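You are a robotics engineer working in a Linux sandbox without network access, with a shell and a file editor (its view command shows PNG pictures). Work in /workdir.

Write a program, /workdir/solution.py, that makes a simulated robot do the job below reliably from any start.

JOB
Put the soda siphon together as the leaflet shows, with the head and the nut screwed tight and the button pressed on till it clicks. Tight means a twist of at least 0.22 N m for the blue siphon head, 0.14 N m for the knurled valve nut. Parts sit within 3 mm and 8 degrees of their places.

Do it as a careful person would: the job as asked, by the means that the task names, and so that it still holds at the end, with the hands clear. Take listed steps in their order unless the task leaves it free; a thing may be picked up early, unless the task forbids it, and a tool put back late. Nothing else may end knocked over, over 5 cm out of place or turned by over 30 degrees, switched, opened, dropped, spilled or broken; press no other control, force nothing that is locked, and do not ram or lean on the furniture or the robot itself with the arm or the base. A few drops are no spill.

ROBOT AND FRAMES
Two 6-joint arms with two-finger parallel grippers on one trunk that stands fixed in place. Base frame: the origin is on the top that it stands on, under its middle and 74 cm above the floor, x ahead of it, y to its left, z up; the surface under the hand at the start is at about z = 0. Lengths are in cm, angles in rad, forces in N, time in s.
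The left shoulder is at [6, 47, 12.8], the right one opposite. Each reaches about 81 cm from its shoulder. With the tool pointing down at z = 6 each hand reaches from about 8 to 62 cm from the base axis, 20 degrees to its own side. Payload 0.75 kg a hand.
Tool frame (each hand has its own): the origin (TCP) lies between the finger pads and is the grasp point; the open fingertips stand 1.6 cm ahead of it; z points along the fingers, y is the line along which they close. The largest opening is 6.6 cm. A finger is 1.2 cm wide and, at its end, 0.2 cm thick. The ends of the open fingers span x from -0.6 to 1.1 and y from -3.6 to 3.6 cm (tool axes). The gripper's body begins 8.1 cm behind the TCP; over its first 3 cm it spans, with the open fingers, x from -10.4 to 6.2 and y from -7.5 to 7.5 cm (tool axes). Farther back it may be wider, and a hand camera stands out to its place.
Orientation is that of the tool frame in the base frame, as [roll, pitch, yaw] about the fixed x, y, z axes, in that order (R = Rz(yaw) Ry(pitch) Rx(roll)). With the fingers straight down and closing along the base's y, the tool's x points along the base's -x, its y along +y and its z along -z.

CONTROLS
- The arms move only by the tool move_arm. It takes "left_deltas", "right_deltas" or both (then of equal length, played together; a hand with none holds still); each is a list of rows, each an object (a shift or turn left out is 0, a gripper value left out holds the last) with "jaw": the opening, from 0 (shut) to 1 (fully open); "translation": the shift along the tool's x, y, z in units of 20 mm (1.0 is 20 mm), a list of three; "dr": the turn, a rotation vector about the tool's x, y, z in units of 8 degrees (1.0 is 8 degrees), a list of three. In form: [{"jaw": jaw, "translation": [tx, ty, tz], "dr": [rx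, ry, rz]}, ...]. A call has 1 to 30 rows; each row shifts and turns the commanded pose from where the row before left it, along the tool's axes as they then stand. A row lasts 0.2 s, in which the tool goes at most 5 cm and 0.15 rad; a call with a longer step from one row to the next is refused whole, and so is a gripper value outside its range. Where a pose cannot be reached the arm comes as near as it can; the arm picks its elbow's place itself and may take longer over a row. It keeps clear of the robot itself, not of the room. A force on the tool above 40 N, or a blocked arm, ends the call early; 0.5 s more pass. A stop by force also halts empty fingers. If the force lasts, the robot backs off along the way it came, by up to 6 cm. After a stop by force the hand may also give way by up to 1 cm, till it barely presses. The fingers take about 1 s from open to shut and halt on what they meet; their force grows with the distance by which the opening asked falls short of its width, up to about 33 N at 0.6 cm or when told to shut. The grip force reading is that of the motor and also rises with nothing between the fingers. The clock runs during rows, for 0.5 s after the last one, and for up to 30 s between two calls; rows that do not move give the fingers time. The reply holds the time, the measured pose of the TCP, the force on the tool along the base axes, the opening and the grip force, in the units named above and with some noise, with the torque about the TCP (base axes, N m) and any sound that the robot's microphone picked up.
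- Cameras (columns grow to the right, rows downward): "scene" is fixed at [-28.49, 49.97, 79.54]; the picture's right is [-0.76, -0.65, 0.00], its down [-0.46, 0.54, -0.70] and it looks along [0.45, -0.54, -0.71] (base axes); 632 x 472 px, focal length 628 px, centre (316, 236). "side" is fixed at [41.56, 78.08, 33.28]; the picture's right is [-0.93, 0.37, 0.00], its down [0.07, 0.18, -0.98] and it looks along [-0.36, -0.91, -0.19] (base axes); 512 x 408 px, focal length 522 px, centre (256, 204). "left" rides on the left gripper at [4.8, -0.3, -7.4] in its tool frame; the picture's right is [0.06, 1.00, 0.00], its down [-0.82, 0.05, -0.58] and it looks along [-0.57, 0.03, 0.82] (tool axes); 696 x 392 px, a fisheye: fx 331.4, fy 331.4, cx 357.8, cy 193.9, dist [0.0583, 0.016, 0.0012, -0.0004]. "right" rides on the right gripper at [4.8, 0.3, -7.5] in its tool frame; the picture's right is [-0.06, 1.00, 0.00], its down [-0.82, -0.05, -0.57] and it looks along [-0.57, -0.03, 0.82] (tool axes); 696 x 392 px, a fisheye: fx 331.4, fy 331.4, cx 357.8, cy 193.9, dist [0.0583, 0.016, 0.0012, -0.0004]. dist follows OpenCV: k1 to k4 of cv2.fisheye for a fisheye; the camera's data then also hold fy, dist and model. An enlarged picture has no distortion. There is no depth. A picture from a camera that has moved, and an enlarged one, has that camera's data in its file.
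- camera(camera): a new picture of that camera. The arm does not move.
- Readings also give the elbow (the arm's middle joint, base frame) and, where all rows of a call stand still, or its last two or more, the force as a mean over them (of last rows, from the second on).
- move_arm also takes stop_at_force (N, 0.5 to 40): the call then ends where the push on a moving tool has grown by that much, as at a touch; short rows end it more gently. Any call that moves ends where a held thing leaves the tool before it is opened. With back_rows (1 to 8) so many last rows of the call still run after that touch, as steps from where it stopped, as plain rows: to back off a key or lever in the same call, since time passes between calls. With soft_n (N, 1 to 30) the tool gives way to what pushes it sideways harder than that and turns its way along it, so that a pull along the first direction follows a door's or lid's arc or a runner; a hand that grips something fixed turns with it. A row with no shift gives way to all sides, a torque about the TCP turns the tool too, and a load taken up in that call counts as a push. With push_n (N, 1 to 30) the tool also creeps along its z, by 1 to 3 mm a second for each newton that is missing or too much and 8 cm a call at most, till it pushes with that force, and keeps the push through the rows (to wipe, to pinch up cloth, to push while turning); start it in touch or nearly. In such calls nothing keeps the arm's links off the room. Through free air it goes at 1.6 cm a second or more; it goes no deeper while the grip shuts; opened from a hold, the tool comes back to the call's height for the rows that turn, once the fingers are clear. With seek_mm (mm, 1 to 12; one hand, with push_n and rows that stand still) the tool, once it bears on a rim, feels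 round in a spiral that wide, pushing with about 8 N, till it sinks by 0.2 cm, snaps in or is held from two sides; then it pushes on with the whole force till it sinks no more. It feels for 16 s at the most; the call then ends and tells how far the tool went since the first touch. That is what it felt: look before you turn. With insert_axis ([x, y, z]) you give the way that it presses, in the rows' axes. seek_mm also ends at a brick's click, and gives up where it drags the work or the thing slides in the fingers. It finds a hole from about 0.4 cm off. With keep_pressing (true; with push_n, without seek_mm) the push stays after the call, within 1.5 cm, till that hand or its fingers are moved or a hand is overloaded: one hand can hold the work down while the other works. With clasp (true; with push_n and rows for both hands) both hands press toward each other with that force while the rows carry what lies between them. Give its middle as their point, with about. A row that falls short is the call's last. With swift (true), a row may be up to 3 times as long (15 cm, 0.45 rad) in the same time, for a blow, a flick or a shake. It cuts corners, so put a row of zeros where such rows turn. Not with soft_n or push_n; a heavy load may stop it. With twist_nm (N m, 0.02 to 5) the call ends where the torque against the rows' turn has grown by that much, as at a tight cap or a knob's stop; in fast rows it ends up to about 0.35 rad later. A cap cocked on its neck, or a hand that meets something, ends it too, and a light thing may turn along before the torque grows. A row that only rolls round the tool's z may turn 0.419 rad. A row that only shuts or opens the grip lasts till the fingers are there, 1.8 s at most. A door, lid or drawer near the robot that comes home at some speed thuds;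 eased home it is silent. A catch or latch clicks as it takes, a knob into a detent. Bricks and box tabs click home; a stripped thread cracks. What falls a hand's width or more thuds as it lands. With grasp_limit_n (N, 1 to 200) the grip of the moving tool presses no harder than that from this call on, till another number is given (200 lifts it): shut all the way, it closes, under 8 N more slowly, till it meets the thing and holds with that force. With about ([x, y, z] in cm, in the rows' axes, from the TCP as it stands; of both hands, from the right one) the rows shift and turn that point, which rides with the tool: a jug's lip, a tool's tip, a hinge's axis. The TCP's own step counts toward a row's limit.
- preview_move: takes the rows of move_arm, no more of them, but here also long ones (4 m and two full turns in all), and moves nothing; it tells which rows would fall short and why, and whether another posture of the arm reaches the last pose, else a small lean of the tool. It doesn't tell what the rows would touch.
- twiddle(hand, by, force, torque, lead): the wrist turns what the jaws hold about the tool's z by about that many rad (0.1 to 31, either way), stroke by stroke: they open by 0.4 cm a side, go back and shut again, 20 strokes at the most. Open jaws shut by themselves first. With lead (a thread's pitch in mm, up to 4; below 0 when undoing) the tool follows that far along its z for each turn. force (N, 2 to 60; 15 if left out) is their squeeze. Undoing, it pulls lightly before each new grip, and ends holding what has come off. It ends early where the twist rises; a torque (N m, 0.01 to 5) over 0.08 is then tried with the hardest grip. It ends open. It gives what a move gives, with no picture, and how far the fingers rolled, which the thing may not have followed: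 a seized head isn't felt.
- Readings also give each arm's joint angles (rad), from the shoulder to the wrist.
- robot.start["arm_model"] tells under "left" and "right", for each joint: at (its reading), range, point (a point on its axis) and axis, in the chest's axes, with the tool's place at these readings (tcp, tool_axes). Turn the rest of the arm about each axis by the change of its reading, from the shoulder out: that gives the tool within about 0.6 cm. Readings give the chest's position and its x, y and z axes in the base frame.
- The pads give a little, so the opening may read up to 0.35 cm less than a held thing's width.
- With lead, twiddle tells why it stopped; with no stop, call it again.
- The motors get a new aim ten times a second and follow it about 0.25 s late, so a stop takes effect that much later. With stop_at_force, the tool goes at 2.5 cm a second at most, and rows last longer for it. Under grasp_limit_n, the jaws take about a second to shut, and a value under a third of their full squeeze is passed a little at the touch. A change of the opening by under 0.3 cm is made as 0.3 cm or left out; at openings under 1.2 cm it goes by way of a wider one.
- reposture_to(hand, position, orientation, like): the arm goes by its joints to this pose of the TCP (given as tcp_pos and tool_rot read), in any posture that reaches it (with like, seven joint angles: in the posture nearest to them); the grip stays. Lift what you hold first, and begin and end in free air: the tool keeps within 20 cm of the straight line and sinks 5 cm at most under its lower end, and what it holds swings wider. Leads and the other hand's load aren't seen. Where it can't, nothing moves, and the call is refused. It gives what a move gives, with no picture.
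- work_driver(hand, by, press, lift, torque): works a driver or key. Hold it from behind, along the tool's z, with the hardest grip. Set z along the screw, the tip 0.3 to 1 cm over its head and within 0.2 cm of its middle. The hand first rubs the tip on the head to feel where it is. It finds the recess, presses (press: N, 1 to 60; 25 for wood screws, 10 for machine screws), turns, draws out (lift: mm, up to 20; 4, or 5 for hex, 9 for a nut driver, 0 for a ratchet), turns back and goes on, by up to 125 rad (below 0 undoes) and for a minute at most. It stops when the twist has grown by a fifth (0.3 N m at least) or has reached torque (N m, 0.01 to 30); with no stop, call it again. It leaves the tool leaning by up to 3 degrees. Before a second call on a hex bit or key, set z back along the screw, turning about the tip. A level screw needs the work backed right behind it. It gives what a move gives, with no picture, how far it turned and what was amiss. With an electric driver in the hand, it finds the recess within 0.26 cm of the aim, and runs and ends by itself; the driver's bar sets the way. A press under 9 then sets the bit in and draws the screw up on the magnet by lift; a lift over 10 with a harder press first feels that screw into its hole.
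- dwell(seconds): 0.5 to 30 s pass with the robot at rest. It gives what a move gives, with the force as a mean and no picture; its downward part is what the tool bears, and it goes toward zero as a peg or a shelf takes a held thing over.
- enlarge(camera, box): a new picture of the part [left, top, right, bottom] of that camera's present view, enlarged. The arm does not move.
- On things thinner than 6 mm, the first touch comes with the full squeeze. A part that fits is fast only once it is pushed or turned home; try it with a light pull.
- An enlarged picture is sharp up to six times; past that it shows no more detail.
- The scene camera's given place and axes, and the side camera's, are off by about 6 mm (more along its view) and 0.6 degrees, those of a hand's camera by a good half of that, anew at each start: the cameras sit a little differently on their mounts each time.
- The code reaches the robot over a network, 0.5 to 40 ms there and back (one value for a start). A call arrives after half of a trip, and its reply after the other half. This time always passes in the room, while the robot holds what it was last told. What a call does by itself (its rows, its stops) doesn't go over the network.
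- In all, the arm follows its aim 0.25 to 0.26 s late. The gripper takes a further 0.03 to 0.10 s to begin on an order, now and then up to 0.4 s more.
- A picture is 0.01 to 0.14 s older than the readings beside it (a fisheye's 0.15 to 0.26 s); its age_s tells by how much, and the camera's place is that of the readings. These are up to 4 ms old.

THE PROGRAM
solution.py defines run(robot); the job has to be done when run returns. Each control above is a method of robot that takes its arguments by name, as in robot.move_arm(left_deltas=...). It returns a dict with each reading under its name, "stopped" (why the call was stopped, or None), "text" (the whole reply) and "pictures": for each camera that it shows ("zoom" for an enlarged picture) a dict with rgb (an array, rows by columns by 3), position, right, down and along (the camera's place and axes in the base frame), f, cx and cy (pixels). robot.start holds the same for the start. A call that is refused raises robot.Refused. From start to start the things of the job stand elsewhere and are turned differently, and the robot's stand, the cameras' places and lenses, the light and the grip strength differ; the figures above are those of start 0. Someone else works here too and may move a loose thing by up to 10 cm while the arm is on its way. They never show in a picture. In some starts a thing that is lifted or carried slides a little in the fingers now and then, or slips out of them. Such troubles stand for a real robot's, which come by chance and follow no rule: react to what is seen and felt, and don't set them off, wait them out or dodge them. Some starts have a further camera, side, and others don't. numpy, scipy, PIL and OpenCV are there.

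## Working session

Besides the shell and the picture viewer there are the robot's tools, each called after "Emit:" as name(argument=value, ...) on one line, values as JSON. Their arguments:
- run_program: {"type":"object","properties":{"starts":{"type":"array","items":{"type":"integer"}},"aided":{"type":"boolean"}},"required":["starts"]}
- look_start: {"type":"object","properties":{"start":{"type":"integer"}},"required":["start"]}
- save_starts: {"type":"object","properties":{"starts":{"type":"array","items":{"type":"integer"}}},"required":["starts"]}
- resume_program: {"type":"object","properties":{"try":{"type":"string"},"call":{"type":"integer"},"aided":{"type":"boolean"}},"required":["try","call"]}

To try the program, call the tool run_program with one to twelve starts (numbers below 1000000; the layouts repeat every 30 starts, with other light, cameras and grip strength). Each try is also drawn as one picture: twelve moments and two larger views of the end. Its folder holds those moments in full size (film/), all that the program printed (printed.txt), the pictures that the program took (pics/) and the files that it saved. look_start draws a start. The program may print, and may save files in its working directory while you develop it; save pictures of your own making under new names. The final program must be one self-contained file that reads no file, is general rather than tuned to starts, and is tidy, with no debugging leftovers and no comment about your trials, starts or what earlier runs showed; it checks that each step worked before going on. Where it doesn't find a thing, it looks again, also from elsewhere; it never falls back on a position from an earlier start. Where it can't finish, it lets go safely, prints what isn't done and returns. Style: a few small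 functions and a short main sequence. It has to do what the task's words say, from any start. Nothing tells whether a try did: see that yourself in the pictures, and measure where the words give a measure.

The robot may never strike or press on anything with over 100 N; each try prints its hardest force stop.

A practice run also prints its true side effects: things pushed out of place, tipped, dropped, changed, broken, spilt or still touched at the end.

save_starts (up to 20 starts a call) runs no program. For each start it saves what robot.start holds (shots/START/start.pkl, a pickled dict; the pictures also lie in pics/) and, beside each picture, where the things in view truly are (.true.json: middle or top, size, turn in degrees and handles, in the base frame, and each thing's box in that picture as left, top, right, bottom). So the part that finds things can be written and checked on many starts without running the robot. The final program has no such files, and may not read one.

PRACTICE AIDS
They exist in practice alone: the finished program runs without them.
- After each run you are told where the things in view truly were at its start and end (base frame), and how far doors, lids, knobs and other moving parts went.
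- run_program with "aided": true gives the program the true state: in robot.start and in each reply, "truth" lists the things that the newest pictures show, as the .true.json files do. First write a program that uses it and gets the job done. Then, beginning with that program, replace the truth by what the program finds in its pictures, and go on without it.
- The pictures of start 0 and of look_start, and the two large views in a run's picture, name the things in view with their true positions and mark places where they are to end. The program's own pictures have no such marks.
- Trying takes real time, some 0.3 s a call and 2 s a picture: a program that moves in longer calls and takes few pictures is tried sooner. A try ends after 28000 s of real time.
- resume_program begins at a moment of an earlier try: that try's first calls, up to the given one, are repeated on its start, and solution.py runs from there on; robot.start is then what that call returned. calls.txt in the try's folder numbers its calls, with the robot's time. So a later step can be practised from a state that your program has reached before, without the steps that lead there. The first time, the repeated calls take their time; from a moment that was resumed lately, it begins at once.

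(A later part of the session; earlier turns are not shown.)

```bash
cd /workdir && cat src/01_kinematics.py src/02_arm.py src/03_view.py
```

```text
"""Assembles a soda siphon: dip tube, seal, head, valve pin, nut and button, in the leaflet's order.

Lengths are in cm, angles in rad, forces in N. Poses are (position, rotation matrix) in the base frame.
"""
import copy
import itertools

import cv2
import numpy as np
from scipy import ndimage
from scipy.spatial.transform import Rotation

UP = np.array([0.0, 0.0, 1.0])


class Trouble(Exception):
    """A step did not work out."""


# ---------------------------------------------------------------- kinematics

SHOULDER = {"left": np.array([6.0, 47.0, 12.8]), "right": np.array([6.0, -47.0, 12.8])}
HANDED = {"left": -1, "right": 1}
JOINT_LOW = np.array([-2.96, -1.75, 0.3, -2.96, -1.75, -2.96])
JOINT_HIGH = np.array([2.96, 1.17, 2.9, 2.96, 2.16, 2.96])


def turn(vector):
    return cv2.Rodrigues(np.asarray(vector, float))[0]


def turn_vector(R):
    return Rotation.from_matrix(R).as_rotvec()


def about_y(angle):
    c, s = np.cos(angle), np.sin(angle)
    return np.array([[c, 0, s], [0, 1, 0], [-s, 0, c]])


def about_z(angle):
    c, s = np.cos(angle), np.sin(angle)
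    return np.array([[c, -s, 0], [s, c, 0], [0, 0, 1]])


def unit(v):
    return v / np.linalg.norm(v, axis=-1, keepdims=True)


def wrap(angle):
    return (angle + np.pi) % (2 * np.pi) - np.pi


def bearing(v):
    return np.arctan2(v[1], v[0])


def at_height(p, z):
    return np.array([p[0], p[1], z])


def apart(a, b):
    """The distance as seen from above."""
    return np.hypot(a[0] - b[0], a[1] - b[1])


def circle(axis, count):
    """Directions evenly spread round an axis."""
    across = unit(np.cross(axis, [0.3, 0.5, 0.1]))
    return np.array([turn(axis * angle) @ across for angle in np.arange(count) * 2 * np.pi / count])


def pointing(heading, lean=0.0):
    """Fingers down, the camera looking toward `heading`; `lean` tips the fingers that way too."""
    return about_z(heading) @ about_y(np.pi - lean)


def chain(side, q):
    """The tool's pose, and a point on and the direction of each joint's axis."""
    s, shoulder = HANDED[side], SHOULDER[side]
    waist = about_z(s * q[0])
    elbow = shoulder + waist @ about_y(q[1]) @ [6.0, 0.0, 30.0]
    forearm = waist @ about_y(q[1] + q[2])
    wrist = elbow + 30.0 * forearm[:, 2]
    rolled = forearm @ about_z(s * q[3])
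    R = rolled @ about_y(q[4]) @ about_z(s * q[5])
    points = np.array([shoulder, shoulder, elbow, wrist, wrist, wrist])
    axes = np.array([s * UP, waist[:, 1], waist[:, 1], s * forearm[:, 2], rolled[:, 1], s * R[:, 2]])
    return wrist + 20.0 * R[:, 2], R, points, axes


def forward(side, q):
    return chain(side, q)[:2]


def jacobian(side, q, point=None):
    """The shift of a point on the tool (the TCP if left out) and the tool's turn, for each joint."""
    p, _, points, axes = chain(side, q)
    return np.hstack([np.cross(axes, (p if point is None else point) - points), axes]).T


def inverse(side, p, R, near=None):
    """The joint angles for a pose, with the wrist as in `near`; None where the arm is too short."""
    s, upper, crook = HANDED[side], np.hypot(6.0, 30.0), np.arctan2(6.0, 30.0)
    w = p - 20.0 * R[:, 2] - SHOULDER[side]
    cosine = (w @ w - upper ** 2 - 900.0) / (60.0 * upper)
    if abs(cosine) > 1:
        return None
    bend = np.arccos(cosine)
    lift = np.arctan2(np.hypot(w[0], w[1]), w[2]) - np.arctan2(30 * np.sin(bend), upper + 30 * cosine) - crook
    M = (about_z(bearing(w)) @ about_y(lift + bend + crook)).T @ R
    q = np.array([s * bearing(w), lift, bend + crook, s * np.arctan2(M[1, 2], M[0, 2]),
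                  np.arccos(np.clip(M[2, 2], -1, 1)), s * np.arctan2(M[2, 1], -M[2, 0])])
    if abs(wrap(q[3] - (0.0 if near is None else near[3]))) > np.pi / 2:
        q[3:] = wrap(q[3] + np.pi), -q[4], wrap(q[5] + np.pi)
    return q


def within_limits(q, margin=0.0):
    return q is not None and bool(np.all(q > JOINT_LOW + margin) and np.all(q < JOINT_HIGH - margin))


def posture(side, p, R, heavy=False):
    """The joint angles for a pose, if the wrist and the elbow are well bent; the elbow more so under a heavy load."""
    q = inverse(side, p, R)
    return q if within_limits(q, 0.04) and q[4] > 0.3 and q[2] > (1.1 if heavy else 0.85) else None


def stance(side, p, R):
    """A pose with the fingers closing level, as bearing and distance from the shoulder, height, swivel and lean."""
    out, heading = p - SHOULDER[side], bearing(R[:, 1]) - np.pi / 2
    lean = np.arctan2(R[:2, 2] @ [np.cos(heading), np.sin(heading)], -R[2, 2])
    return np.array([bearing(out), np.hypot(out[0], out[1]), p[2], wrap(heading - bearing(out)), lean])


def stance_pose(side, numbers):
    direction, distance, z, swivel, lean = numbers
    return at_height(SHOULDER[side], z) + distance * about_z(direction)[:, 0], pointing(direction + swivel, lean)


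def gravity_torque(side, q):
    _, R, points, axes = chain(side, q)
    weights = [(7.85, (points[1] + points[2]) / 2, 1), (7.85, (points[2] + points[3]) / 2, 2),
               (8.8, points[3] + R @ [-1.0, 0.0, 8.0], 5)]
    torque = np.zeros(6)
    for weight, centre, last in weights:
        arms = np.cross(centre - points[:last + 1], -UP)
        torque[:last + 1] += weight * np.sum(arms * axes[:last + 1], axis=1) / 100
    return torque


def eased(steps):
    """Fractions of a move, row by row, that start and end slowly; `steps` rows would do at full speed."""
    n = int(np.ceil(steps)) + (3 if steps > 1 else 1)
    speed = np.minimum(np.minimum(np.arange(1, n + 1) / 2, np.arange(n, 0, -1) / 3), 1.0)
    return np.cumsum(speed) / speed.sum()


# ---------------------------------------------------------------- the arms

OPEN = 6.6
STIFFNESS = np.array([43.0, 265.0, 227.0, 10.0, 37.0, 10.4])  # of the joints, N m / rad
FIRMNESS = 22.0  # of a hand that presses down, N / cm


class Arm:
    """One arm. Joint angles and poses are the true ones: the readings plus the calibrated offsets."""

    def __init__(self, robot, side):
        self.robot, self.side = robot, side
        self.offsets = np.zeros(6)
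        self.mount = np.zeros(6)  # the camera's shift and turn on its mount, tool axes
        self.way = np.zeros(6)  # which way each joint last went
        self.held = None  # the part in the hand, in the tool's frame
        self.source = None  # where that part was taken from, and how the tool was turned there
        self.load = 0.0  # the downward force on the hand
        self.squeeze = 200  # the most that the fingers may press with
        self.wall = 57.0  # how far out to its side there is room
        self.heard = ""
        self.note(robot.start)
        self.goal = self.q
        self.aim = self.q  # what the motors are told

    def note(self, reply):
        self.reply = reply
        R = Rotation.from_euler("xyz", reply[self.side + "_tool_rot"]).as_matrix()
        near = np.delete(reply[self.side + "_joint angles"], 2)
        self.read = inverse(self.side, np.array(reply[self.side + "_tcp_pos"]), R, near)
        if self.read is None or np.abs(self.read - near).max() > 0.02:
            self.read = near
        self.opening = reply[self.side + "_opening"]
        self.strain = np.linalg.norm(reply[self.side + "_force"])
        self.torque = -R[:, 2] @ reply[self.side + "_moment"]
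        self.heard += reply.get("heard") or ""

    def order(self, control, **arguments):
        try:
            self.note(control(**arguments))
        except self.robot.Refused as refusal:
            raise Trouble(f"the {self.side} arm refused a move: {refusal}") from None

    @property
    def q(self):
        return self.read + self.offsets

    @property
    def pose(self):
        return forward(self.side, self.q)

    @property
    def push(self):
        """The force with which the hand presses down, going by how far it stays above its goal."""
        return FIRMNESS * (self.pose[0][2] - forward(self.side, self.goal)[0][2])

    @property
    def carried(self):
        """The part in the hand, in the base frame."""
        return self.held.moved(*self.pose[::-1])

    def recalibrate(self, offsets, mount):
        self.aim, self.goal = self.aim + offsets - self.offsets, self.goal + offsets - self.offsets
        self.offsets, self.mount = offsets, mount

    def lag(self, q, push=0.0):
        """How far the aim has to lie beyond a joint's goal: against sag or for a push, and against friction each way."""
        g = gravity_torque(self.side, q)
        carried = jacobian(self.side, q)[2] * (self.load - push) / 100 / STIFFNESS
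        sag = np.array([0, -2.8 * g[1] - 2, -7, 0, -6 * g[4], 0]) / 1000 + carried
        return sag, np.array([3.5, 9.5 + abs(g[1]), 8.5, 3, 5, 3.5]) / 1000

    def reposture(self, aim):
        """Tells the motors an absolute aim, which makes it known again after a stop."""
        p, R = forward(self.side, aim - self.offsets)
        self.order(self.robot.reposture_to, hand=self.side, position=p.tolist(),
                   orientation=Rotation.from_matrix(R).as_euler("xyz").tolist(),
                   like=np.insert(aim - self.offsets, 2, 0.0).tolist())
        self.aim = aim

    def rows(self, aims):
        """The rows of move_arm that lead through these aims."""
        rows, (p0, R0) = [], forward(self.side, self.aim - self.offsets)
        for aim in aims:
            p1, R1 = forward(self.side, aim - self.offsets)
            rows.append({"translation": (R0.T @ (p1 - p0) / 2).tolist(),
                         "dr": (np.degrees(turn_vector(R0.T @ R1)) / 8).tolist()})
            p0, R0 = p1, R1
        return rows

    def send(self, aims, width=None):
        """Moves through the aims, a row each, or more where a row would be too long."""
        steps, aims = zip([self.aim, *aims], aims), []
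        for a, b in steps:
            (p0, R0), (p1, R1) = forward(self.side, a - self.offsets), forward(self.side, b - self.offsets)
            count = int(max(np.linalg.norm(p1 - p0) / 4.5, np.linalg.norm(turn_vector(R0.T @ R1)) / 0.144)) + 1
            aims.extend(np.linspace(a, b, count + 1)[1:])
        for first in range(0, len(aims), 30):
            part = aims[first:first + 30]
            rows = self.rows(part)
            if width is not None:
                rows[0]["jaw"] = float(np.clip(width / OPEN, 0, 1))
            self.order(self.robot.move_arm, grasp_limit_n=self.squeeze, **{self.side + "_deltas": rows})
            self.aim = part[-1]
            if self.reply["stopped"]:
                self.aim = self.goal = self.q
                raise Trouble(f"the {self.side} arm was stopped: {self.reply['stopped']}")

    def follow(self, path, width=None):
        """Goes along a path of joint angles, leading each joint by its lag."""
        aims, turned_at = [], self.q
        for q in path:
            ahead = q - turned_at
            self.way = np.where(np.abs(ahead) > 0.0015, np.sign(ahead), self.way)
            turned_at = np.where(ahead * self.way > 0, q, turned_at)
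            sag, friction = self.lag(q)
            aims.append(q + sag + self.way * friction)
        self.goal = path[-1]
        self.send(aims, width)

    def swing_path(self, start, end, pace=1.0):
        reach = np.linalg.norm(forward(self.side, end)[0] - forward(self.side, start)[0])
        change = np.abs(end - start)
        steps = max(reach / 2.5, (change[0] + abs(sum((end - start)[[1, 2, 4]])) + change[3] + change[5]) / 0.115,
                    change[:3].max() / 0.055) / pace
        return [start + (end - start) * f for f in eased(steps)]

    def line_path(self, start, p, R, speed=8.0):
        """A straight way for the tool, at `speed` cm/s; None if the joints don't allow it."""
        p0, R0 = forward(self.side, start)
        swivel = turn_vector(R0.T @ R)
        path = [start]
        for f in eased(max(np.linalg.norm(p - p0) / (0.2 * speed), np.linalg.norm(swivel) / 0.1)):
            q = inverse(self.side, p0 + (p - p0) * f, R0 @ turn(swivel * f), path[-1])
            if not within_limits(q, -0.03) or np.abs(q - path[-1]).max() > 0.5:
                return None
            path.append(q)
        return path[1:]

    def line(self, p, R=None, speed=8.0, width=None):
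        path = self.line_path(self.goal, p, forward(self.side, self.goal)[1] if R is None else R, speed)
        if path is None:
            raise Trouble(f"the {self.side} arm can't reach {np.round(p, 1)}")
        self.follow(path, width)

    def settle(self, tolerance=0.04, tries=6):
        """Nudges the joints that friction has left off their goal, till the tool is within the tolerance."""
        for _ in range(tries):
            miss = self.goal - self.q
            twist = jacobian(self.side, self.q) @ miss
            if np.linalg.norm(twist[:3]) < tolerance and np.linalg.norm(twist[3:]) < max(0.012, tolerance / 10):
                break
            sag, friction = self.lag(self.goal)
            now, off = self.aim - self.q, np.abs(miss) > 0.0009
            edge = sag + 0.8 * np.sign(miss) * friction
            lead = np.where(miss > 0, np.maximum(now, edge), np.minimum(now, edge))
            aim = np.where(off, self.goal + np.clip(lead, sag - 3 * friction, sag + 3 * friction), self.aim)
            self.way = np.where(off, np.sign(miss), self.way)
            self.send([(self.aim + aim) / 2, aim])
        return np.linalg.norm(forward(self.side, self.goal)[0] - self.pose[0])

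    def press(self, force, floor=0.0):
        """Goes straight down till the hand stands and bears this force; False if the TCP gets to the floor first."""
        p, sunk = forward(self.side, self.goal)[0], 0.0
        for _ in range(30):
            z = self.pose[0][2]
            if z < floor:
                break
            if sunk < 0.1 and self.push > force - 1.5 or self.strain > 35:
                return True
            p = p - np.clip((force - self.push) / FIRMNESS, 0.1, 0.4) * UP
            self.line(p, speed=4)
            sunk = z - self.pose[0][2]
            log(f"[{P.n}] press {force} z {self.pose[0][2]:.2f} e {self.pose[0] - p} push {self.push:.0f} F {self.reply[self.side + '_force']}")
        return False

    def bear_down(self, force, path):
        """Pushes down with a force all along a path. Only the elbow is led against its friction, so that the hand
        does not pull sideways."""
        self.goal, self.way = path[-1], np.eye(6)[2]
        lags = [self.lag(q, force) for q in path]
        self.send([q + sag + self.way * friction for q, (sag, friction) in zip(path, lags)])

    def shove(self, force):
        """Pushes on what the hand bears on with this force, till it sinks no more."""
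        for _ in range(5):
            z = self.pose[0][2]
            self.bear_down(force, [self.q] * 2)
            log(f"[{P.n}] shove {force} p {self.pose[0]} F {self.reply[self.side + '_force']}")
            if self.pose[0][2] > z - 0.08:
                break

    def ease_off(self):
        """Takes the push and the twist off the hand, where it is."""
        self.load, self.goal = 0.0, self.q
        self.send([self.goal + self.lag(self.goal)[0]])

    def jaws(self, width):
        """Opens or shuts the fingers to a width, waits for them, and returns the opening."""
        self.send([self.aim] * 4, width)
        return self.opening

    def look(self):
        self.wide = View(self.robot.camera(camera=self.side)["pictures"][self.side], self)
        return self.wide

    def zoom(self, point, span):
        """An enlarged picture that shows a ball `span` wide round a point."""
        lens = self.wide
        lens.read = self.read
        lens.place(self.offsets, self.mount)
        (u, v), (height, width) = lens.project(point), lens.rgb.shape[:2]
        half = np.clip(lens.focal[0] * span / 2 / np.linalg.norm(point - lens.c), height / 12, height / 2)
        u, v = np.clip(u, half, width - half), np.clip(v, half, height - half)
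        box = [int(np.ceil(u - half)), int(np.ceil(v - half)), int(u + half), int(v + half)]
        return View(self.robot.enlarge(camera=self.side, box=box)["pictures"]["zoom"], self)


# ---------------------------------------------------------------- pictures

class View:
    """A picture and the true pose of its camera."""

    def __init__(self, picture, arm=None):
        self.picture, self.arm, self.rgb = picture, arm, np.asarray(picture["rgb"])
        self.fisheye = picture.get("model") == "fisheye"
        self.focal = np.array([picture["f"], picture.get("fy", picture["f"])])
        self.middle = np.array([picture["cx"], picture["cy"]])
        u, _, vt = np.linalg.svd(np.array([picture["right"], picture["down"], picture["along"]]).T)
        self.c, self.R = np.array(picture["position"], float), u @ vt
        if arm is not None:
            self.read = arm.read
            p, R = forward(arm.side, arm.read)
            self.on_tool = R.T @ (self.c - p), R.T @ self.R
            self.place(arm.offsets, arm.mount)

    def place(self, offsets, mount):
        self.q = self.read + offsets
        self.tool = p, R = forward(self.arm.side, self.q)
        self.c, self.R = p + R @ (self.on_tool[0] + mount[:3]), R @ turn(mount[3:]) @ self.on_tool[1]

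    def unsquash(self, point, way, share):
        """Makes up for a thing at this point being squashed one way to a share of its width."""
        squash = np.eye(3) - (1 - share) * np.outer(way, way)
        self.c, self.R = point + np.linalg.solve(squash, self.c - point), squash @ self.R

    def stretch(self, angle):
        k, a2 = self.picture["dist"], angle * angle
        return 1 + a2 * (k[0] + a2 * (k[1] + a2 * (k[2] + a2 * k[3])))

    def project(self, points):
        X = (np.asarray(points) - self.c) @ self.R
        if self.fisheye:
            radius = np.hypot(X[..., 0], X[..., 1]) + 1e-9
            angle = np.minimum(np.arctan2(radius, X[..., 2]), 1.6)
            scale = angle * self.stretch(angle) / radius
        else:
            scale = 1 / np.maximum(X[..., 2], 1e-3)
        return self.middle + self.focal * X[..., :2] * scale[..., None]

    def rays(self, pixels):
        xy = (np.asarray(pixels, float) - self.middle) / self.focal
        radius = np.linalg.norm(xy, axis=-1, keepdims=True) + 1e-9
        angle = np.arctan(radius)
        if self.fisheye:
            for _ in range(8):
                angle = radius / self.stretch(angle)
        return np.concatenate([xy / radius * np.sin(angle), np.cos(angle)], axis=-1) @ self.R.T

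    def ground(self, pixels, z=0.0):
        """Where the rays through these pixels meet the level z."""
        rays = self.rays(pixels)
        return self.c + rays * (z - self.c[2]) / rays[..., 2:]

    def sample(self, image, points):
        """The image's values at a grid of points in space; 0 outside the picture."""
        uv = self.project(points).astype(np.float32)
        return cv2.remap(image, uv[..., 0], uv[..., 1], cv2.INTER_LINEAR)


class Plan:
    """A grid over the table, as seen from above."""

    def __init__(self, cell, low=(-14.0, -48.0), high=(52.0, 48.0)):
        self.cell, self.low = cell, np.array(low)
        self.x, self.y = np.meshgrid(np.arange(low[0], high[0], cell), np.arange(low[1], high[1], cell))

    def level(self, z):
        return np.stack([self.x, self.y, np.full_like(self.x, z)], axis=-1)

    def points(self, cells, z=0.0):
        xy = self.low + np.asarray(cells, float) * self.cell
        return np.concatenate([xy, np.full_like(xy[..., :1], z)], axis=-1)
```

```bash
cd /workdir && cat src/05_shapes.py; cat dev/harness.py dev/common.py dev/full.py dev/cont.py dev/seal.py; cat S.py
```

```text
# ---------------------------------------------------------------- the parts' shapes, and fitting them to pictures

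class Shape:
    """A round part. `outline` runs round its section as (radius, height), up the outside and down the
    inside; a third item marks a corner that shows as a line."""

    CELL = 0.02

    def __init__(self, outline):
        self.corners = np.array([c[:2] for c in outline], float)
        self.crease = np.array([len(c) > 2 for c in outline])
        self.sides = np.roll(self.corners, -1, axis=0) - self.corners
        self.normals = unit(self.sides[:, ::-1] * [1, -1])
        self.radius, self.height = self.corners.max(axis=0)
        section = np.zeros((int(self.height / self.CELL) + 5, int(self.radius / self.CELL) + 5), np.uint8)
        corners = self.corners / self.CELL + [0, 2] - [10, 0] * (self.corners[:, :1] == 0)
        cv2.fillPoly(section, [np.round(corners).astype(np.int32)], 1)
        self.section = cv2.erode(section, np.ones((5, 5))) > 0
        slices = np.array_split(section[2:-2], int(np.ceil(self.height / 1.5)))
        half = self.height / len(slices) / 2
        self.balls = [((2 * k + 1) * half, np.hypot(half, np.nonzero(rows)[1].max() * self.CELL))
                      for k, rows in enumerate(slices)]

    def holds(self, radius, height):
        rows, columns = self.section.shape
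        return self.section[np.clip(height / self.CELL + 2.5, 0, rows - 1).astype(int),
                            np.clip(radius / self.CELL + 0.5, 0, columns - 1).astype(int)]

    def edges(self, eye, spacing):
        """Points on the rims and outlines seen from `eye`, and the edges' directions there."""
        points, ways, azimuth, reach = [], [], bearing(eye), np.hypot(eye[0], eye[1]) + 1e-9
        for k, (r, z) in enumerate(self.corners):
            a = np.linspace(-np.pi, np.pi, int(2 * np.pi * np.sqrt(r) / spacing), endpoint=False)
            faces = [nr * (reach * np.cos(a) - r) + nz * (eye[2] - z) > 0 for nr, nz in self.normals[[k - 1, k]]]
            a = a[(faces[0] != faces[1]) | (faces[0] & self.crease[k])] + azimuth
            points.append(np.c_[r * np.cos(a), r * np.sin(a), np.full(len(a), z)])
            ways.append(np.c_[-np.sin(a), np.cos(a), np.zeros(len(a))])
            (nr, nz), (dr, dz) = self.normals[k], self.sides[k]
            cosine = (r - nz * (eye[2] - z) / nr) / reach if nr > 0.05 else 2
            if abs(cosine) < 1:
                n = int(min(np.hypot(dr, dz), 1.5 * np.sqrt(np.hypot(dr, dz))) / spacing)
                f = (np.arange(n)[:, None] + 0.5) / max(n, 1)
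                for a in azimuth + np.arccos(cosine) * np.array([-1, 1]):
                    way = np.array([dr * np.cos(a), dr * np.sin(a), dz])
                    points.append([r * np.cos(a), r * np.sin(a), z] + f * way)
                    ways.append(np.tile(unit(way), (n, 1)))
        return np.vstack(points), np.vstack(ways)


LINE = True
SHAPES = {
    "bottle": Shape([(0, 0), (4.8, 0, LINE), (4.8, 1.7, LINE), (4.65, 1.8), (4.65, 11.6), (4.4, 13.0), (3.6, 14.2),
                     (1.76, 15.3, LINE), (1.76, 17.5, LINE), (1.24, 17.5, LINE), (1.1, 17.3), (1.1, 15.0), (0, 15.0)]),
    "tube": Shape([(0, 0), (0.5, 0, LINE), (0.5, 14.85), (1.05, 15.6), (1.05, 16.05), (1.46, 16.05, LINE),
                   (1.46, 16.5, LINE), (0.61, 16.5), (0.61, 17.4), (0.46, 17.6), (0.33, 17.6, LINE), (0, 17.6)]),
    "seal": Shape([(0.66, 0, LINE), (1.42, 0), (1.5, 0.08), (1.5, 0.82), (1.42, 0.9), (0.66, 0.9, LINE)]),
    "head": Shape([(1.95, 0, LINE), (2.4, 0, LINE), (2.4, 2.6), (2.05, 3.5), (1.75, 5.0), (1.5, 5.45, LINE),
                   (1.05, 5.45, LINE), (1.05, 6.6, LINE), (0.72, 6.6, LINE), (0.68, 4.2), (0, 4.2),
                   (0, 2.8), (1.85, 2.8)]),
    "pin": Shape([(0, 0), (0.45, 0), (0.56, 0.12), (0.56, 1.95, LINE), (0.3, 1.95), (0.3, 4.5), (0.2, 4.7, LINE),
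                  (0, 4.7)]),
    "nut": Shape([(1.15, 0, LINE), (1.56, 0, LINE), (1.56, 1.5, LINE), (1.38, 1.7, LINE), (0.36, 1.7, LINE),
                  (0.36, 1.3), (1.1, 1.3)]),
    "button": Shape([(0.4, 0, LINE), (1.3, 0, LINE), (1.3, 1.3), (1.1, 1.62, LINE), (0, 1.65), (0, 1.0), (0.3, 1.0)]),
}


SPOUT = np.array([(2.6, 4.4), (3.8, 4.4), (4.6, 3.7), (5.3, 2.5)])  # its middle line: radius, height on the head


class Part:
    """A part's place: the middle of its underside, and the way its axis points. `layers` names the part itself
    and what has been fitted onto it, with their heights; `spout` is the way the head's spout points."""

    def __init__(self, name, p, axis=UP, layers=None, spout=None):
        self.name, self.p, self.axis = name, np.array(p, float), unit(np.array(axis, float))
        self.layers, self.spout, self.quality = dict(layers or {name: 0.0}), spout, 0.0
        self.shape = SHAPES[name]

    def at(self, height):
        return self.p + height * self.axis

    @property
    def height(self):
        return max(level + SHAPES[name].height for name, level in self.layers.items())

    @property
    def middle(self):
        return self.at(self.height / 2)

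    @property
    def top(self):
        return self.at(self.height)

    @property
    def tilt(self):
        return np.arccos(np.clip(self.axis[2], -1, 1))

    @property
    def lying(self):
        return 0.5 < self.tilt < 2.6

    @property
    def lowest(self):
        return self.p[2] + (self.shape.corners @ [-np.sin(self.tilt), self.axis[2]]).min()

    def moved(self, R, shift):
        return Part(self.name, R @ self.p + shift, R @ self.axis, self.layers,
                    None if self.spout is None else R @ self.spout)

    def polar(self, points):
        offset = points - self.p
        height = offset @ self.axis
        return np.sqrt(np.maximum(np.sum(offset ** 2, axis=-1) - height ** 2, 0)), height

    def holds(self, points):
        radius, height = self.polar(points)
        return np.any([SHAPES[name].holds(radius, height - level) for name, level in self.layers.items()], axis=0)

    def spout_line(self, way):
        return self.at(self.layers["head"] + SPOUT[:, 1:]) + SPOUT[:, :1] * way

    def balls(self):
        """Balls (x, y, z, radius) that enclose the part."""
        balls = [[*self.at(level + z), r] for name, level in self.layers.items() for z, r in SHAPES[name].balls]
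        if "head" in self.layers:
            ways = circle(self.axis, 10) if self.spout is None else [self.spout]
            balls += [[*point, 1.0] for way in ways for point in self.spout_line(way)[1:]]
        return np.array(balls)

    def edges(self, view, blockers):
        """The part's edges that the view can show: points and their directions."""
        R = np.array([*circle(self.axis, 4)[:2], self.axis]).T
        layers = [(SHAPES[name].edges((view.c - self.at(level)) @ R, 0.07), level) for name, level in self.layers.items()]
        points = np.vstack([self.at(level) + points @ R.T for (points, _), level in layers])
        ways = np.vstack([ways @ R.T for (_, ways), _ in layers])
        uv = view.project(points)
        shown = np.all((uv > 6) & (uv < np.array(view.rgb.shape[1::-1]) - 7), axis=1)
        points, ways = points[shown], ways[shown]
        sight = points[:, None] + unit(view.c - points)[:, None] * np.geomspace(0.06, 14, 80)[:, None]
        hidden = np.any([thing.holds(sight).any(axis=1) for thing in (self, *blockers)], axis=0)
        return points[~hidden], ways[~hidden]


class Fingers:
    """The room that an arm's fingers take up, a little on the large side."""

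    def __init__(self, arm):
        (self.p, self.R), self.opening = arm.pose, arm.opening

    def holds(self, points):
        x, y, z = np.moveaxis((points - self.p) @ self.R, -1, 0)
        back, out = 1.75 - z, np.abs(y) - self.opening / 2
        return (back > 0) & (out > -0.1) & (out < 0.4 + 0.45 * back) & (np.abs(x - 0.25) < 0.75 + 0.2 * back)


def gradients(view):
    if not hasattr(view, "slopes"):
        image = cv2.GaussianBlur(np.log(view.rgb.astype(np.float32) + 25), (0, 0), 1.3)
        view.slopes = [cv2.Sobel(image, cv2.CV_32F, *d, ksize=3, scale=1 / 8) for d in ((1, 0), (0, 1))]
        view.faint = max(3.0 * np.median(np.linalg.norm(view.slopes[0], axis=-1)), 0.004)
    return view.slopes


def edge_maps(view, blur):
    """For eight directions, how clearly an edge faces that way at each pixel (half size)."""
    gx, gy = gradients(view)
    if not hasattr(view, "maps"):
        view.maps = []
        for a in np.arange(8) * np.pi / 8:
            along = np.linalg.norm(gx * np.float32(np.cos(a)) + gy * np.float32(np.sin(a)), axis=-1)
            across = np.linalg.norm(gy * np.float32(np.cos(a)) - gx * np.float32(np.sin(a)), axis=-1)
            power = np.maximum(along - 1.5 * across - 0.5 * view.faint, 0)
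            view.maps.append(cv2.resize(power / (power + 2 * view.faint), None, fx=0.5, fy=0.5,
                                        interpolation=cv2.INTER_AREA))
    return np.array([cv2.GaussianBlur(m, (0, 0), blur) - cv2.GaussianBlur(m, (0, 0), 3 * blur + 2) * 0.7
                     for m in view.maps])


def edge_motion(view, part, pivot, freedom, blockers):
    """The edges' pixels and normals, and how the pixels move with each freedom."""
    points, ways = part.edges(view, blockers)
    distinct = np.sort(np.unique(view.project(points) // 5, axis=0, return_index=True)[1])
    points, ways = points[distinct], ways[distinct]
    uv = view.project(points)
    normals = unit(view.project(points + 0.01 * ways) - uv)[:, ::-1] * [1, -1]
    moves = freedom[:, None, :3] + np.cross(freedom[:, None, 3:], points - pivot)
    return uv, normals, (view.project(points + 0.001 * moves) - uv) / 0.001


def nearest_edges(view, uv, normals, reach):
    """How far along each normal the clearest edge lies, and whether there is one."""
    steps = np.arange(-reach - 1, reach + 2)
    line = (uv[:, None] + normals[:, None] * steps[:, None]).astype(np.float32)
    gx, gy = (cv2.remap(g, line[..., 0], line[..., 1], cv2.INTER_LINEAR) for g in gradients(view))
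    nx, ny = normals.T[:, :, None, None]
    power, across = np.linalg.norm(gx * nx + gy * ny, axis=-1), np.linalg.norm(gx * ny - gy * nx, axis=-1)
    before, here, after = power[:, :-2], power[:, 1:-1], power[:, 2:]
    peaks = (here >= before) & (here > after) & (here > view.faint) & (here > 1.5 * across[:, 1:-1])
    best = np.argmax(peaks * np.sqrt(here) * np.exp(-0.5 * (steps[1:-1] / (0.7 * reach)) ** 2), axis=1)
    pick = np.arange(len(uv)), best
    bend = np.minimum(before[pick] - 2 * here[pick] + after[pick], -1e-6)
    return steps[best + 1] + np.clip((before[pick] - after[pick]) / (2 * bend), -0.5, 0.5), peaks[pick]


def loose(shift, tilt=0.0, R=np.eye(3)):
    """Freedoms for `fit`: how far a part may lie off along, and be turned about, each axis of R."""
    spread = np.r_[np.broadcast_to(shift, 3), np.broadcast_to(tilt, 3)]
    return (np.kron(np.eye(2), R.T) * spread[:, None])[spread > 0]


def fit(view, guess, freedom, blockers=(), pivot=None):
    """Moves a part within its freedoms till its edges lie on the picture's; `quality` is the share that do."""
    pivot = guess.middle if pivot is None else pivot

    def placed(x):
        motion = x @ freedom
        R = turn(motion[3:])
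        return guess.moved(R, pivot - R @ pivot + motion[:3]), pivot + motion[:3]

    def polish(x):
        for reach in (8, 5, 4, 4):
            uv, normals, motion = edge_motion(view, *placed(x), freedom, blockers)
            if len(uv) < 20:
                return 0.0, 0.0, x
            miss, found = nearest_edges(view, uv, normals, reach)
            J, step = np.einsum("knc,nc->nk", motion, normals), np.zeros(len(x))
            for _ in range(4):
                weight = 0.15 * found / (1 + ((miss - J @ step) / (0.3 * reach)) ** 2) ** 2
                step = np.linalg.solve(J.T @ (J * weight[:, None]) + np.eye(len(x)), J.T @ (weight * miss) - x)
            x = x + step
        hits = found * np.exp(-0.5 * ((miss - J @ step) / 2.2) ** 2)
        return hits.mean() - 0.006 * x @ x, hits.mean(), x

    uv, normals, motion = edge_motion(view, guess, pivot, freedom, blockers)
    if len(uv) < 20:
        return placed(np.zeros(len(freedom)))[0]
    every = slice(None, None, len(uv) // 200 + 1)
    uv, motion, facing = uv[every], motion[:, every], np.round(bearing(normals[every].T) / np.pi * 8).astype(int) % 8
    pixels = np.einsum("knc,lnc->kl", motion, motion) / len(uv)
    random = np.random.default_rng(0)
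    trials = np.vstack([np.zeros(len(freedom)), 1.3 * random.standard_normal((4000, len(freedom)))])
    for blur in (3.0, 1.5, 0.8):
        maps = edge_maps(view, blur)
        at = np.round((uv + np.tensordot(trials, motion, 1) - 0.5) / 2).astype(int)
        score = maps[facing, np.clip(at[..., 1], 0, maps.shape[1] - 1), np.clip(at[..., 0], 0, maps.shape[2] - 1)]
        score = score.mean(axis=1) / maps.std() - 0.03 * np.sum(trials ** 2, axis=1)
        best = []
        for x in trials[np.argsort(-score)[:400]]:
            if all((x - b) @ pixels @ (x - b) > 30 for b in best) and len(best) < 4 * blur + 1:
                best.append(x)
        scatter = np.linalg.cholesky(np.linalg.inv(pixels / (2 * blur) ** 2 + 2 * np.eye(len(freedom))))
        trials = np.vstack([best] + [b + random.standard_normal((3000 // len(best), len(b))) @ scatter.T for b in best])
    _, quality, x = max((polish(x) for x in best[:3]), key=lambda result: result[0])
    part = placed(x)[0]
    part.quality = quality
    return part




# ---- DEV HARNESS
import builtins, pickle, time, traceback
_out = open('out.txt', 'w')
np.set_printoptions(precision=2, suppress=True, linewidth=200)
def log(*a): builtins.print(*a, file=_out, flush=True)
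class Proxy:
    def __init__(s, robot):
        s._r = robot; s.start = robot.start; s.Refused = robot.Refused; s.log = [('start', {}, dict(robot.start))]; s.n = 0; s.truth = {}; s.t = 0
        s._t(robot.start)
    def _t(s, r):
        for t in r.get('truth') or []: s.truth[t['name'].split()[-1]] = t
        s.t = r.get('time_s', s.t)
    def __getattr__(s, name):
        f = getattr(s._r, name)
        def g(**k):
            s.n += 1
            try: r = f(**k)
            except s.Refused as e:
                log(f'[{s.n}] REFUSED', name, e); raise
            r2 = dict(r)
            if r.get('pictures'): r2['pictures'] = {c: {a: b for a, b in p.items() if a != 'rgb'} for c, p in r['pictures'].items()}
            s.log.append((name, dict(k, n=s.n), r2)); s._t(r)
            if r.get('heard'): log(f'[{s.n}] HEARD', r['heard'])
            if r.get('stopped'): log(f'[{s.n}] STOPPED', r['stopped'])
            return r
        return g
job=run
def run(robot):
    global P
    P = Proxy(robot); t0 = time.time()
    try: experiment(P)
    except Exception: log(traceback.format_exc()); builtins.print(traceback.format_exc()[-600:])
    finally:
        pickle.dump(P.log, open('log.pkl', 'wb')); log('wall %.0f s cpu %.0f s' % (time.time() - t0, time.process_time()))
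def show(arm, tag=''):
    p, R = arm.pose; pg, Rg = forward(arm.side, arm.goal)
    log(f'[{P.n}]', tag, 'p', p, 'e', p - pg, 'er', np.degrees(turn_vector(R @ Rg.T)), 'lag', np.round((arm.aim - arm.q) * 1000).astype(int), 'F', arm.reply[arm.side + '_force'], 'M', arm.reply[arm.side + '_moment'], 'o', arm.opening, arm.reply[arm.side + '_gripper_force'])
import base64, zlib
def T(name): return np.array(P.truth[name]['centre'],float)
def terr(part):
    t=P.truth.get(part.name)
    if t is None: return ''
    c=np.array(t['centre'],float)
    return 'terr %s tilt %s'%(part.at(part.shape.height/2)-c,t['tilt'])
def checkpoint(bench,tag):
    st=dict(parts={k:(p.name,p.p,p.axis,p.layers,p.spout) for k,p in bench.parts.items()},fixtures=np.float32(bench.fixtures),main=bench.arms.index(bench.main),
      arms=[dict(offsets=a.offsets,mount=a.mount,way=a.way,load=a.load,wall=a.wall,goal=a.goal,aim=a.aim,wood=a.wood,unhidden=np.uint8(a.unhidden),
         source=None if a.source is None else ((a.source[0].name,a.source[0].p,a.source[0].axis,a.source[0].layers,a.source[0].spout),a.source[1]),held=None if a.held is None else (a.held.name,a.held.p,a.held.axis,a.held.layers,a.held.spout)) for a in bench.arms],extra={k:v for k,v in bench.__dict__.items() if k not in('arms','main','helper','fixtures','parts')})
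    n=P.n+globals().get('N0',0)
    open(f'ck_{tag}.txt','w').write(f'N0={n}\nCK='+repr(base64.b64encode(zlib.compress(pickle.dumps(st))).decode())+'\n')
    log('CHECKPOINT',tag,'call',n,'t',P.t)
def restore(robot):
    st=pickle.loads(zlib.decompress(base64.b64decode(CK)))
    b=Bench(robot)
    b.parts={k:Part(*v) for k,v in st['parts'].items()}; b.fixtures=np.float64(st['fixtures']); b.main=b.arms[st['main']]; b.helper=b.other(b.main); b.__dict__.update(st['extra'])
    for a,d in zip(b.arms,st['arms']):
        a.__dict__.update(d); a.unhidden=np.float32(a.unhidden); a.held=None if d['held'] is None else Part(*d['held']); a.source=d.get('source') and (Part(*d['source'][0]),d['source'][1]); a.look()
    return b
def experiment(robot): job(robot)
def experiment(robot):
    b=restore(robot)
    L=b.parts['bottle'].layers
    for name in SEATS:
        if name not in L or name==list(L)[-1] and (L[name]!=SEATS[name] and name!='tube' or name=='bottle' and b.main.held is None):
            if not persist(b,name): break
    stand_down(b)
def experiment(robot):
    b=restore(robot); b.misses=[]
    persist(b,'tube'); persist(b,'seal')
# summary of dev runs: S.py 026
import sys,glob,pickle,re,os
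for run in sorted(glob.glob('/workdir/runs/'+sys.argv[1]+'*')):
    L=pickle.load(open(run+'/log.pkl','rb')); out=open(run+'/out.txt').read().split('\n')
    print('==',os.path.basename(run),'calls',len(L),'t',L[-1][2].get('time_s'),open(run+'/printed.txt').read().strip().split('\n')[-1][:80],out[-2])
    s=''
    for l in out:
        if l.startswith('CHECKPOINT') and re.search(r'\d call',l): s+=' '+l.split()[1]+'@'+l.split()[3]
        elif l.startswith('move'): s+=' mv'+l.split()[2][0]
        elif l.startswith('held'): s+=' s'
        elif l.startswith('TROUBLE'): s+='\n   !! '+l.split('{')[0][8:].replace('; the commanded pose is now the measured one','')[:150]+'\n  '
        elif 'HEARD' in l: s+=' <'+l.split('HEARD ')[1]+'>'
        elif l.startswith('Traceback') or 'Error' in l: s+='\n   '+l
    print(s)
    short=[k['n'] for n,k,r in L if 'short by' in r.get('text','')]
    if short: print('   SHORT',short[:12])
```

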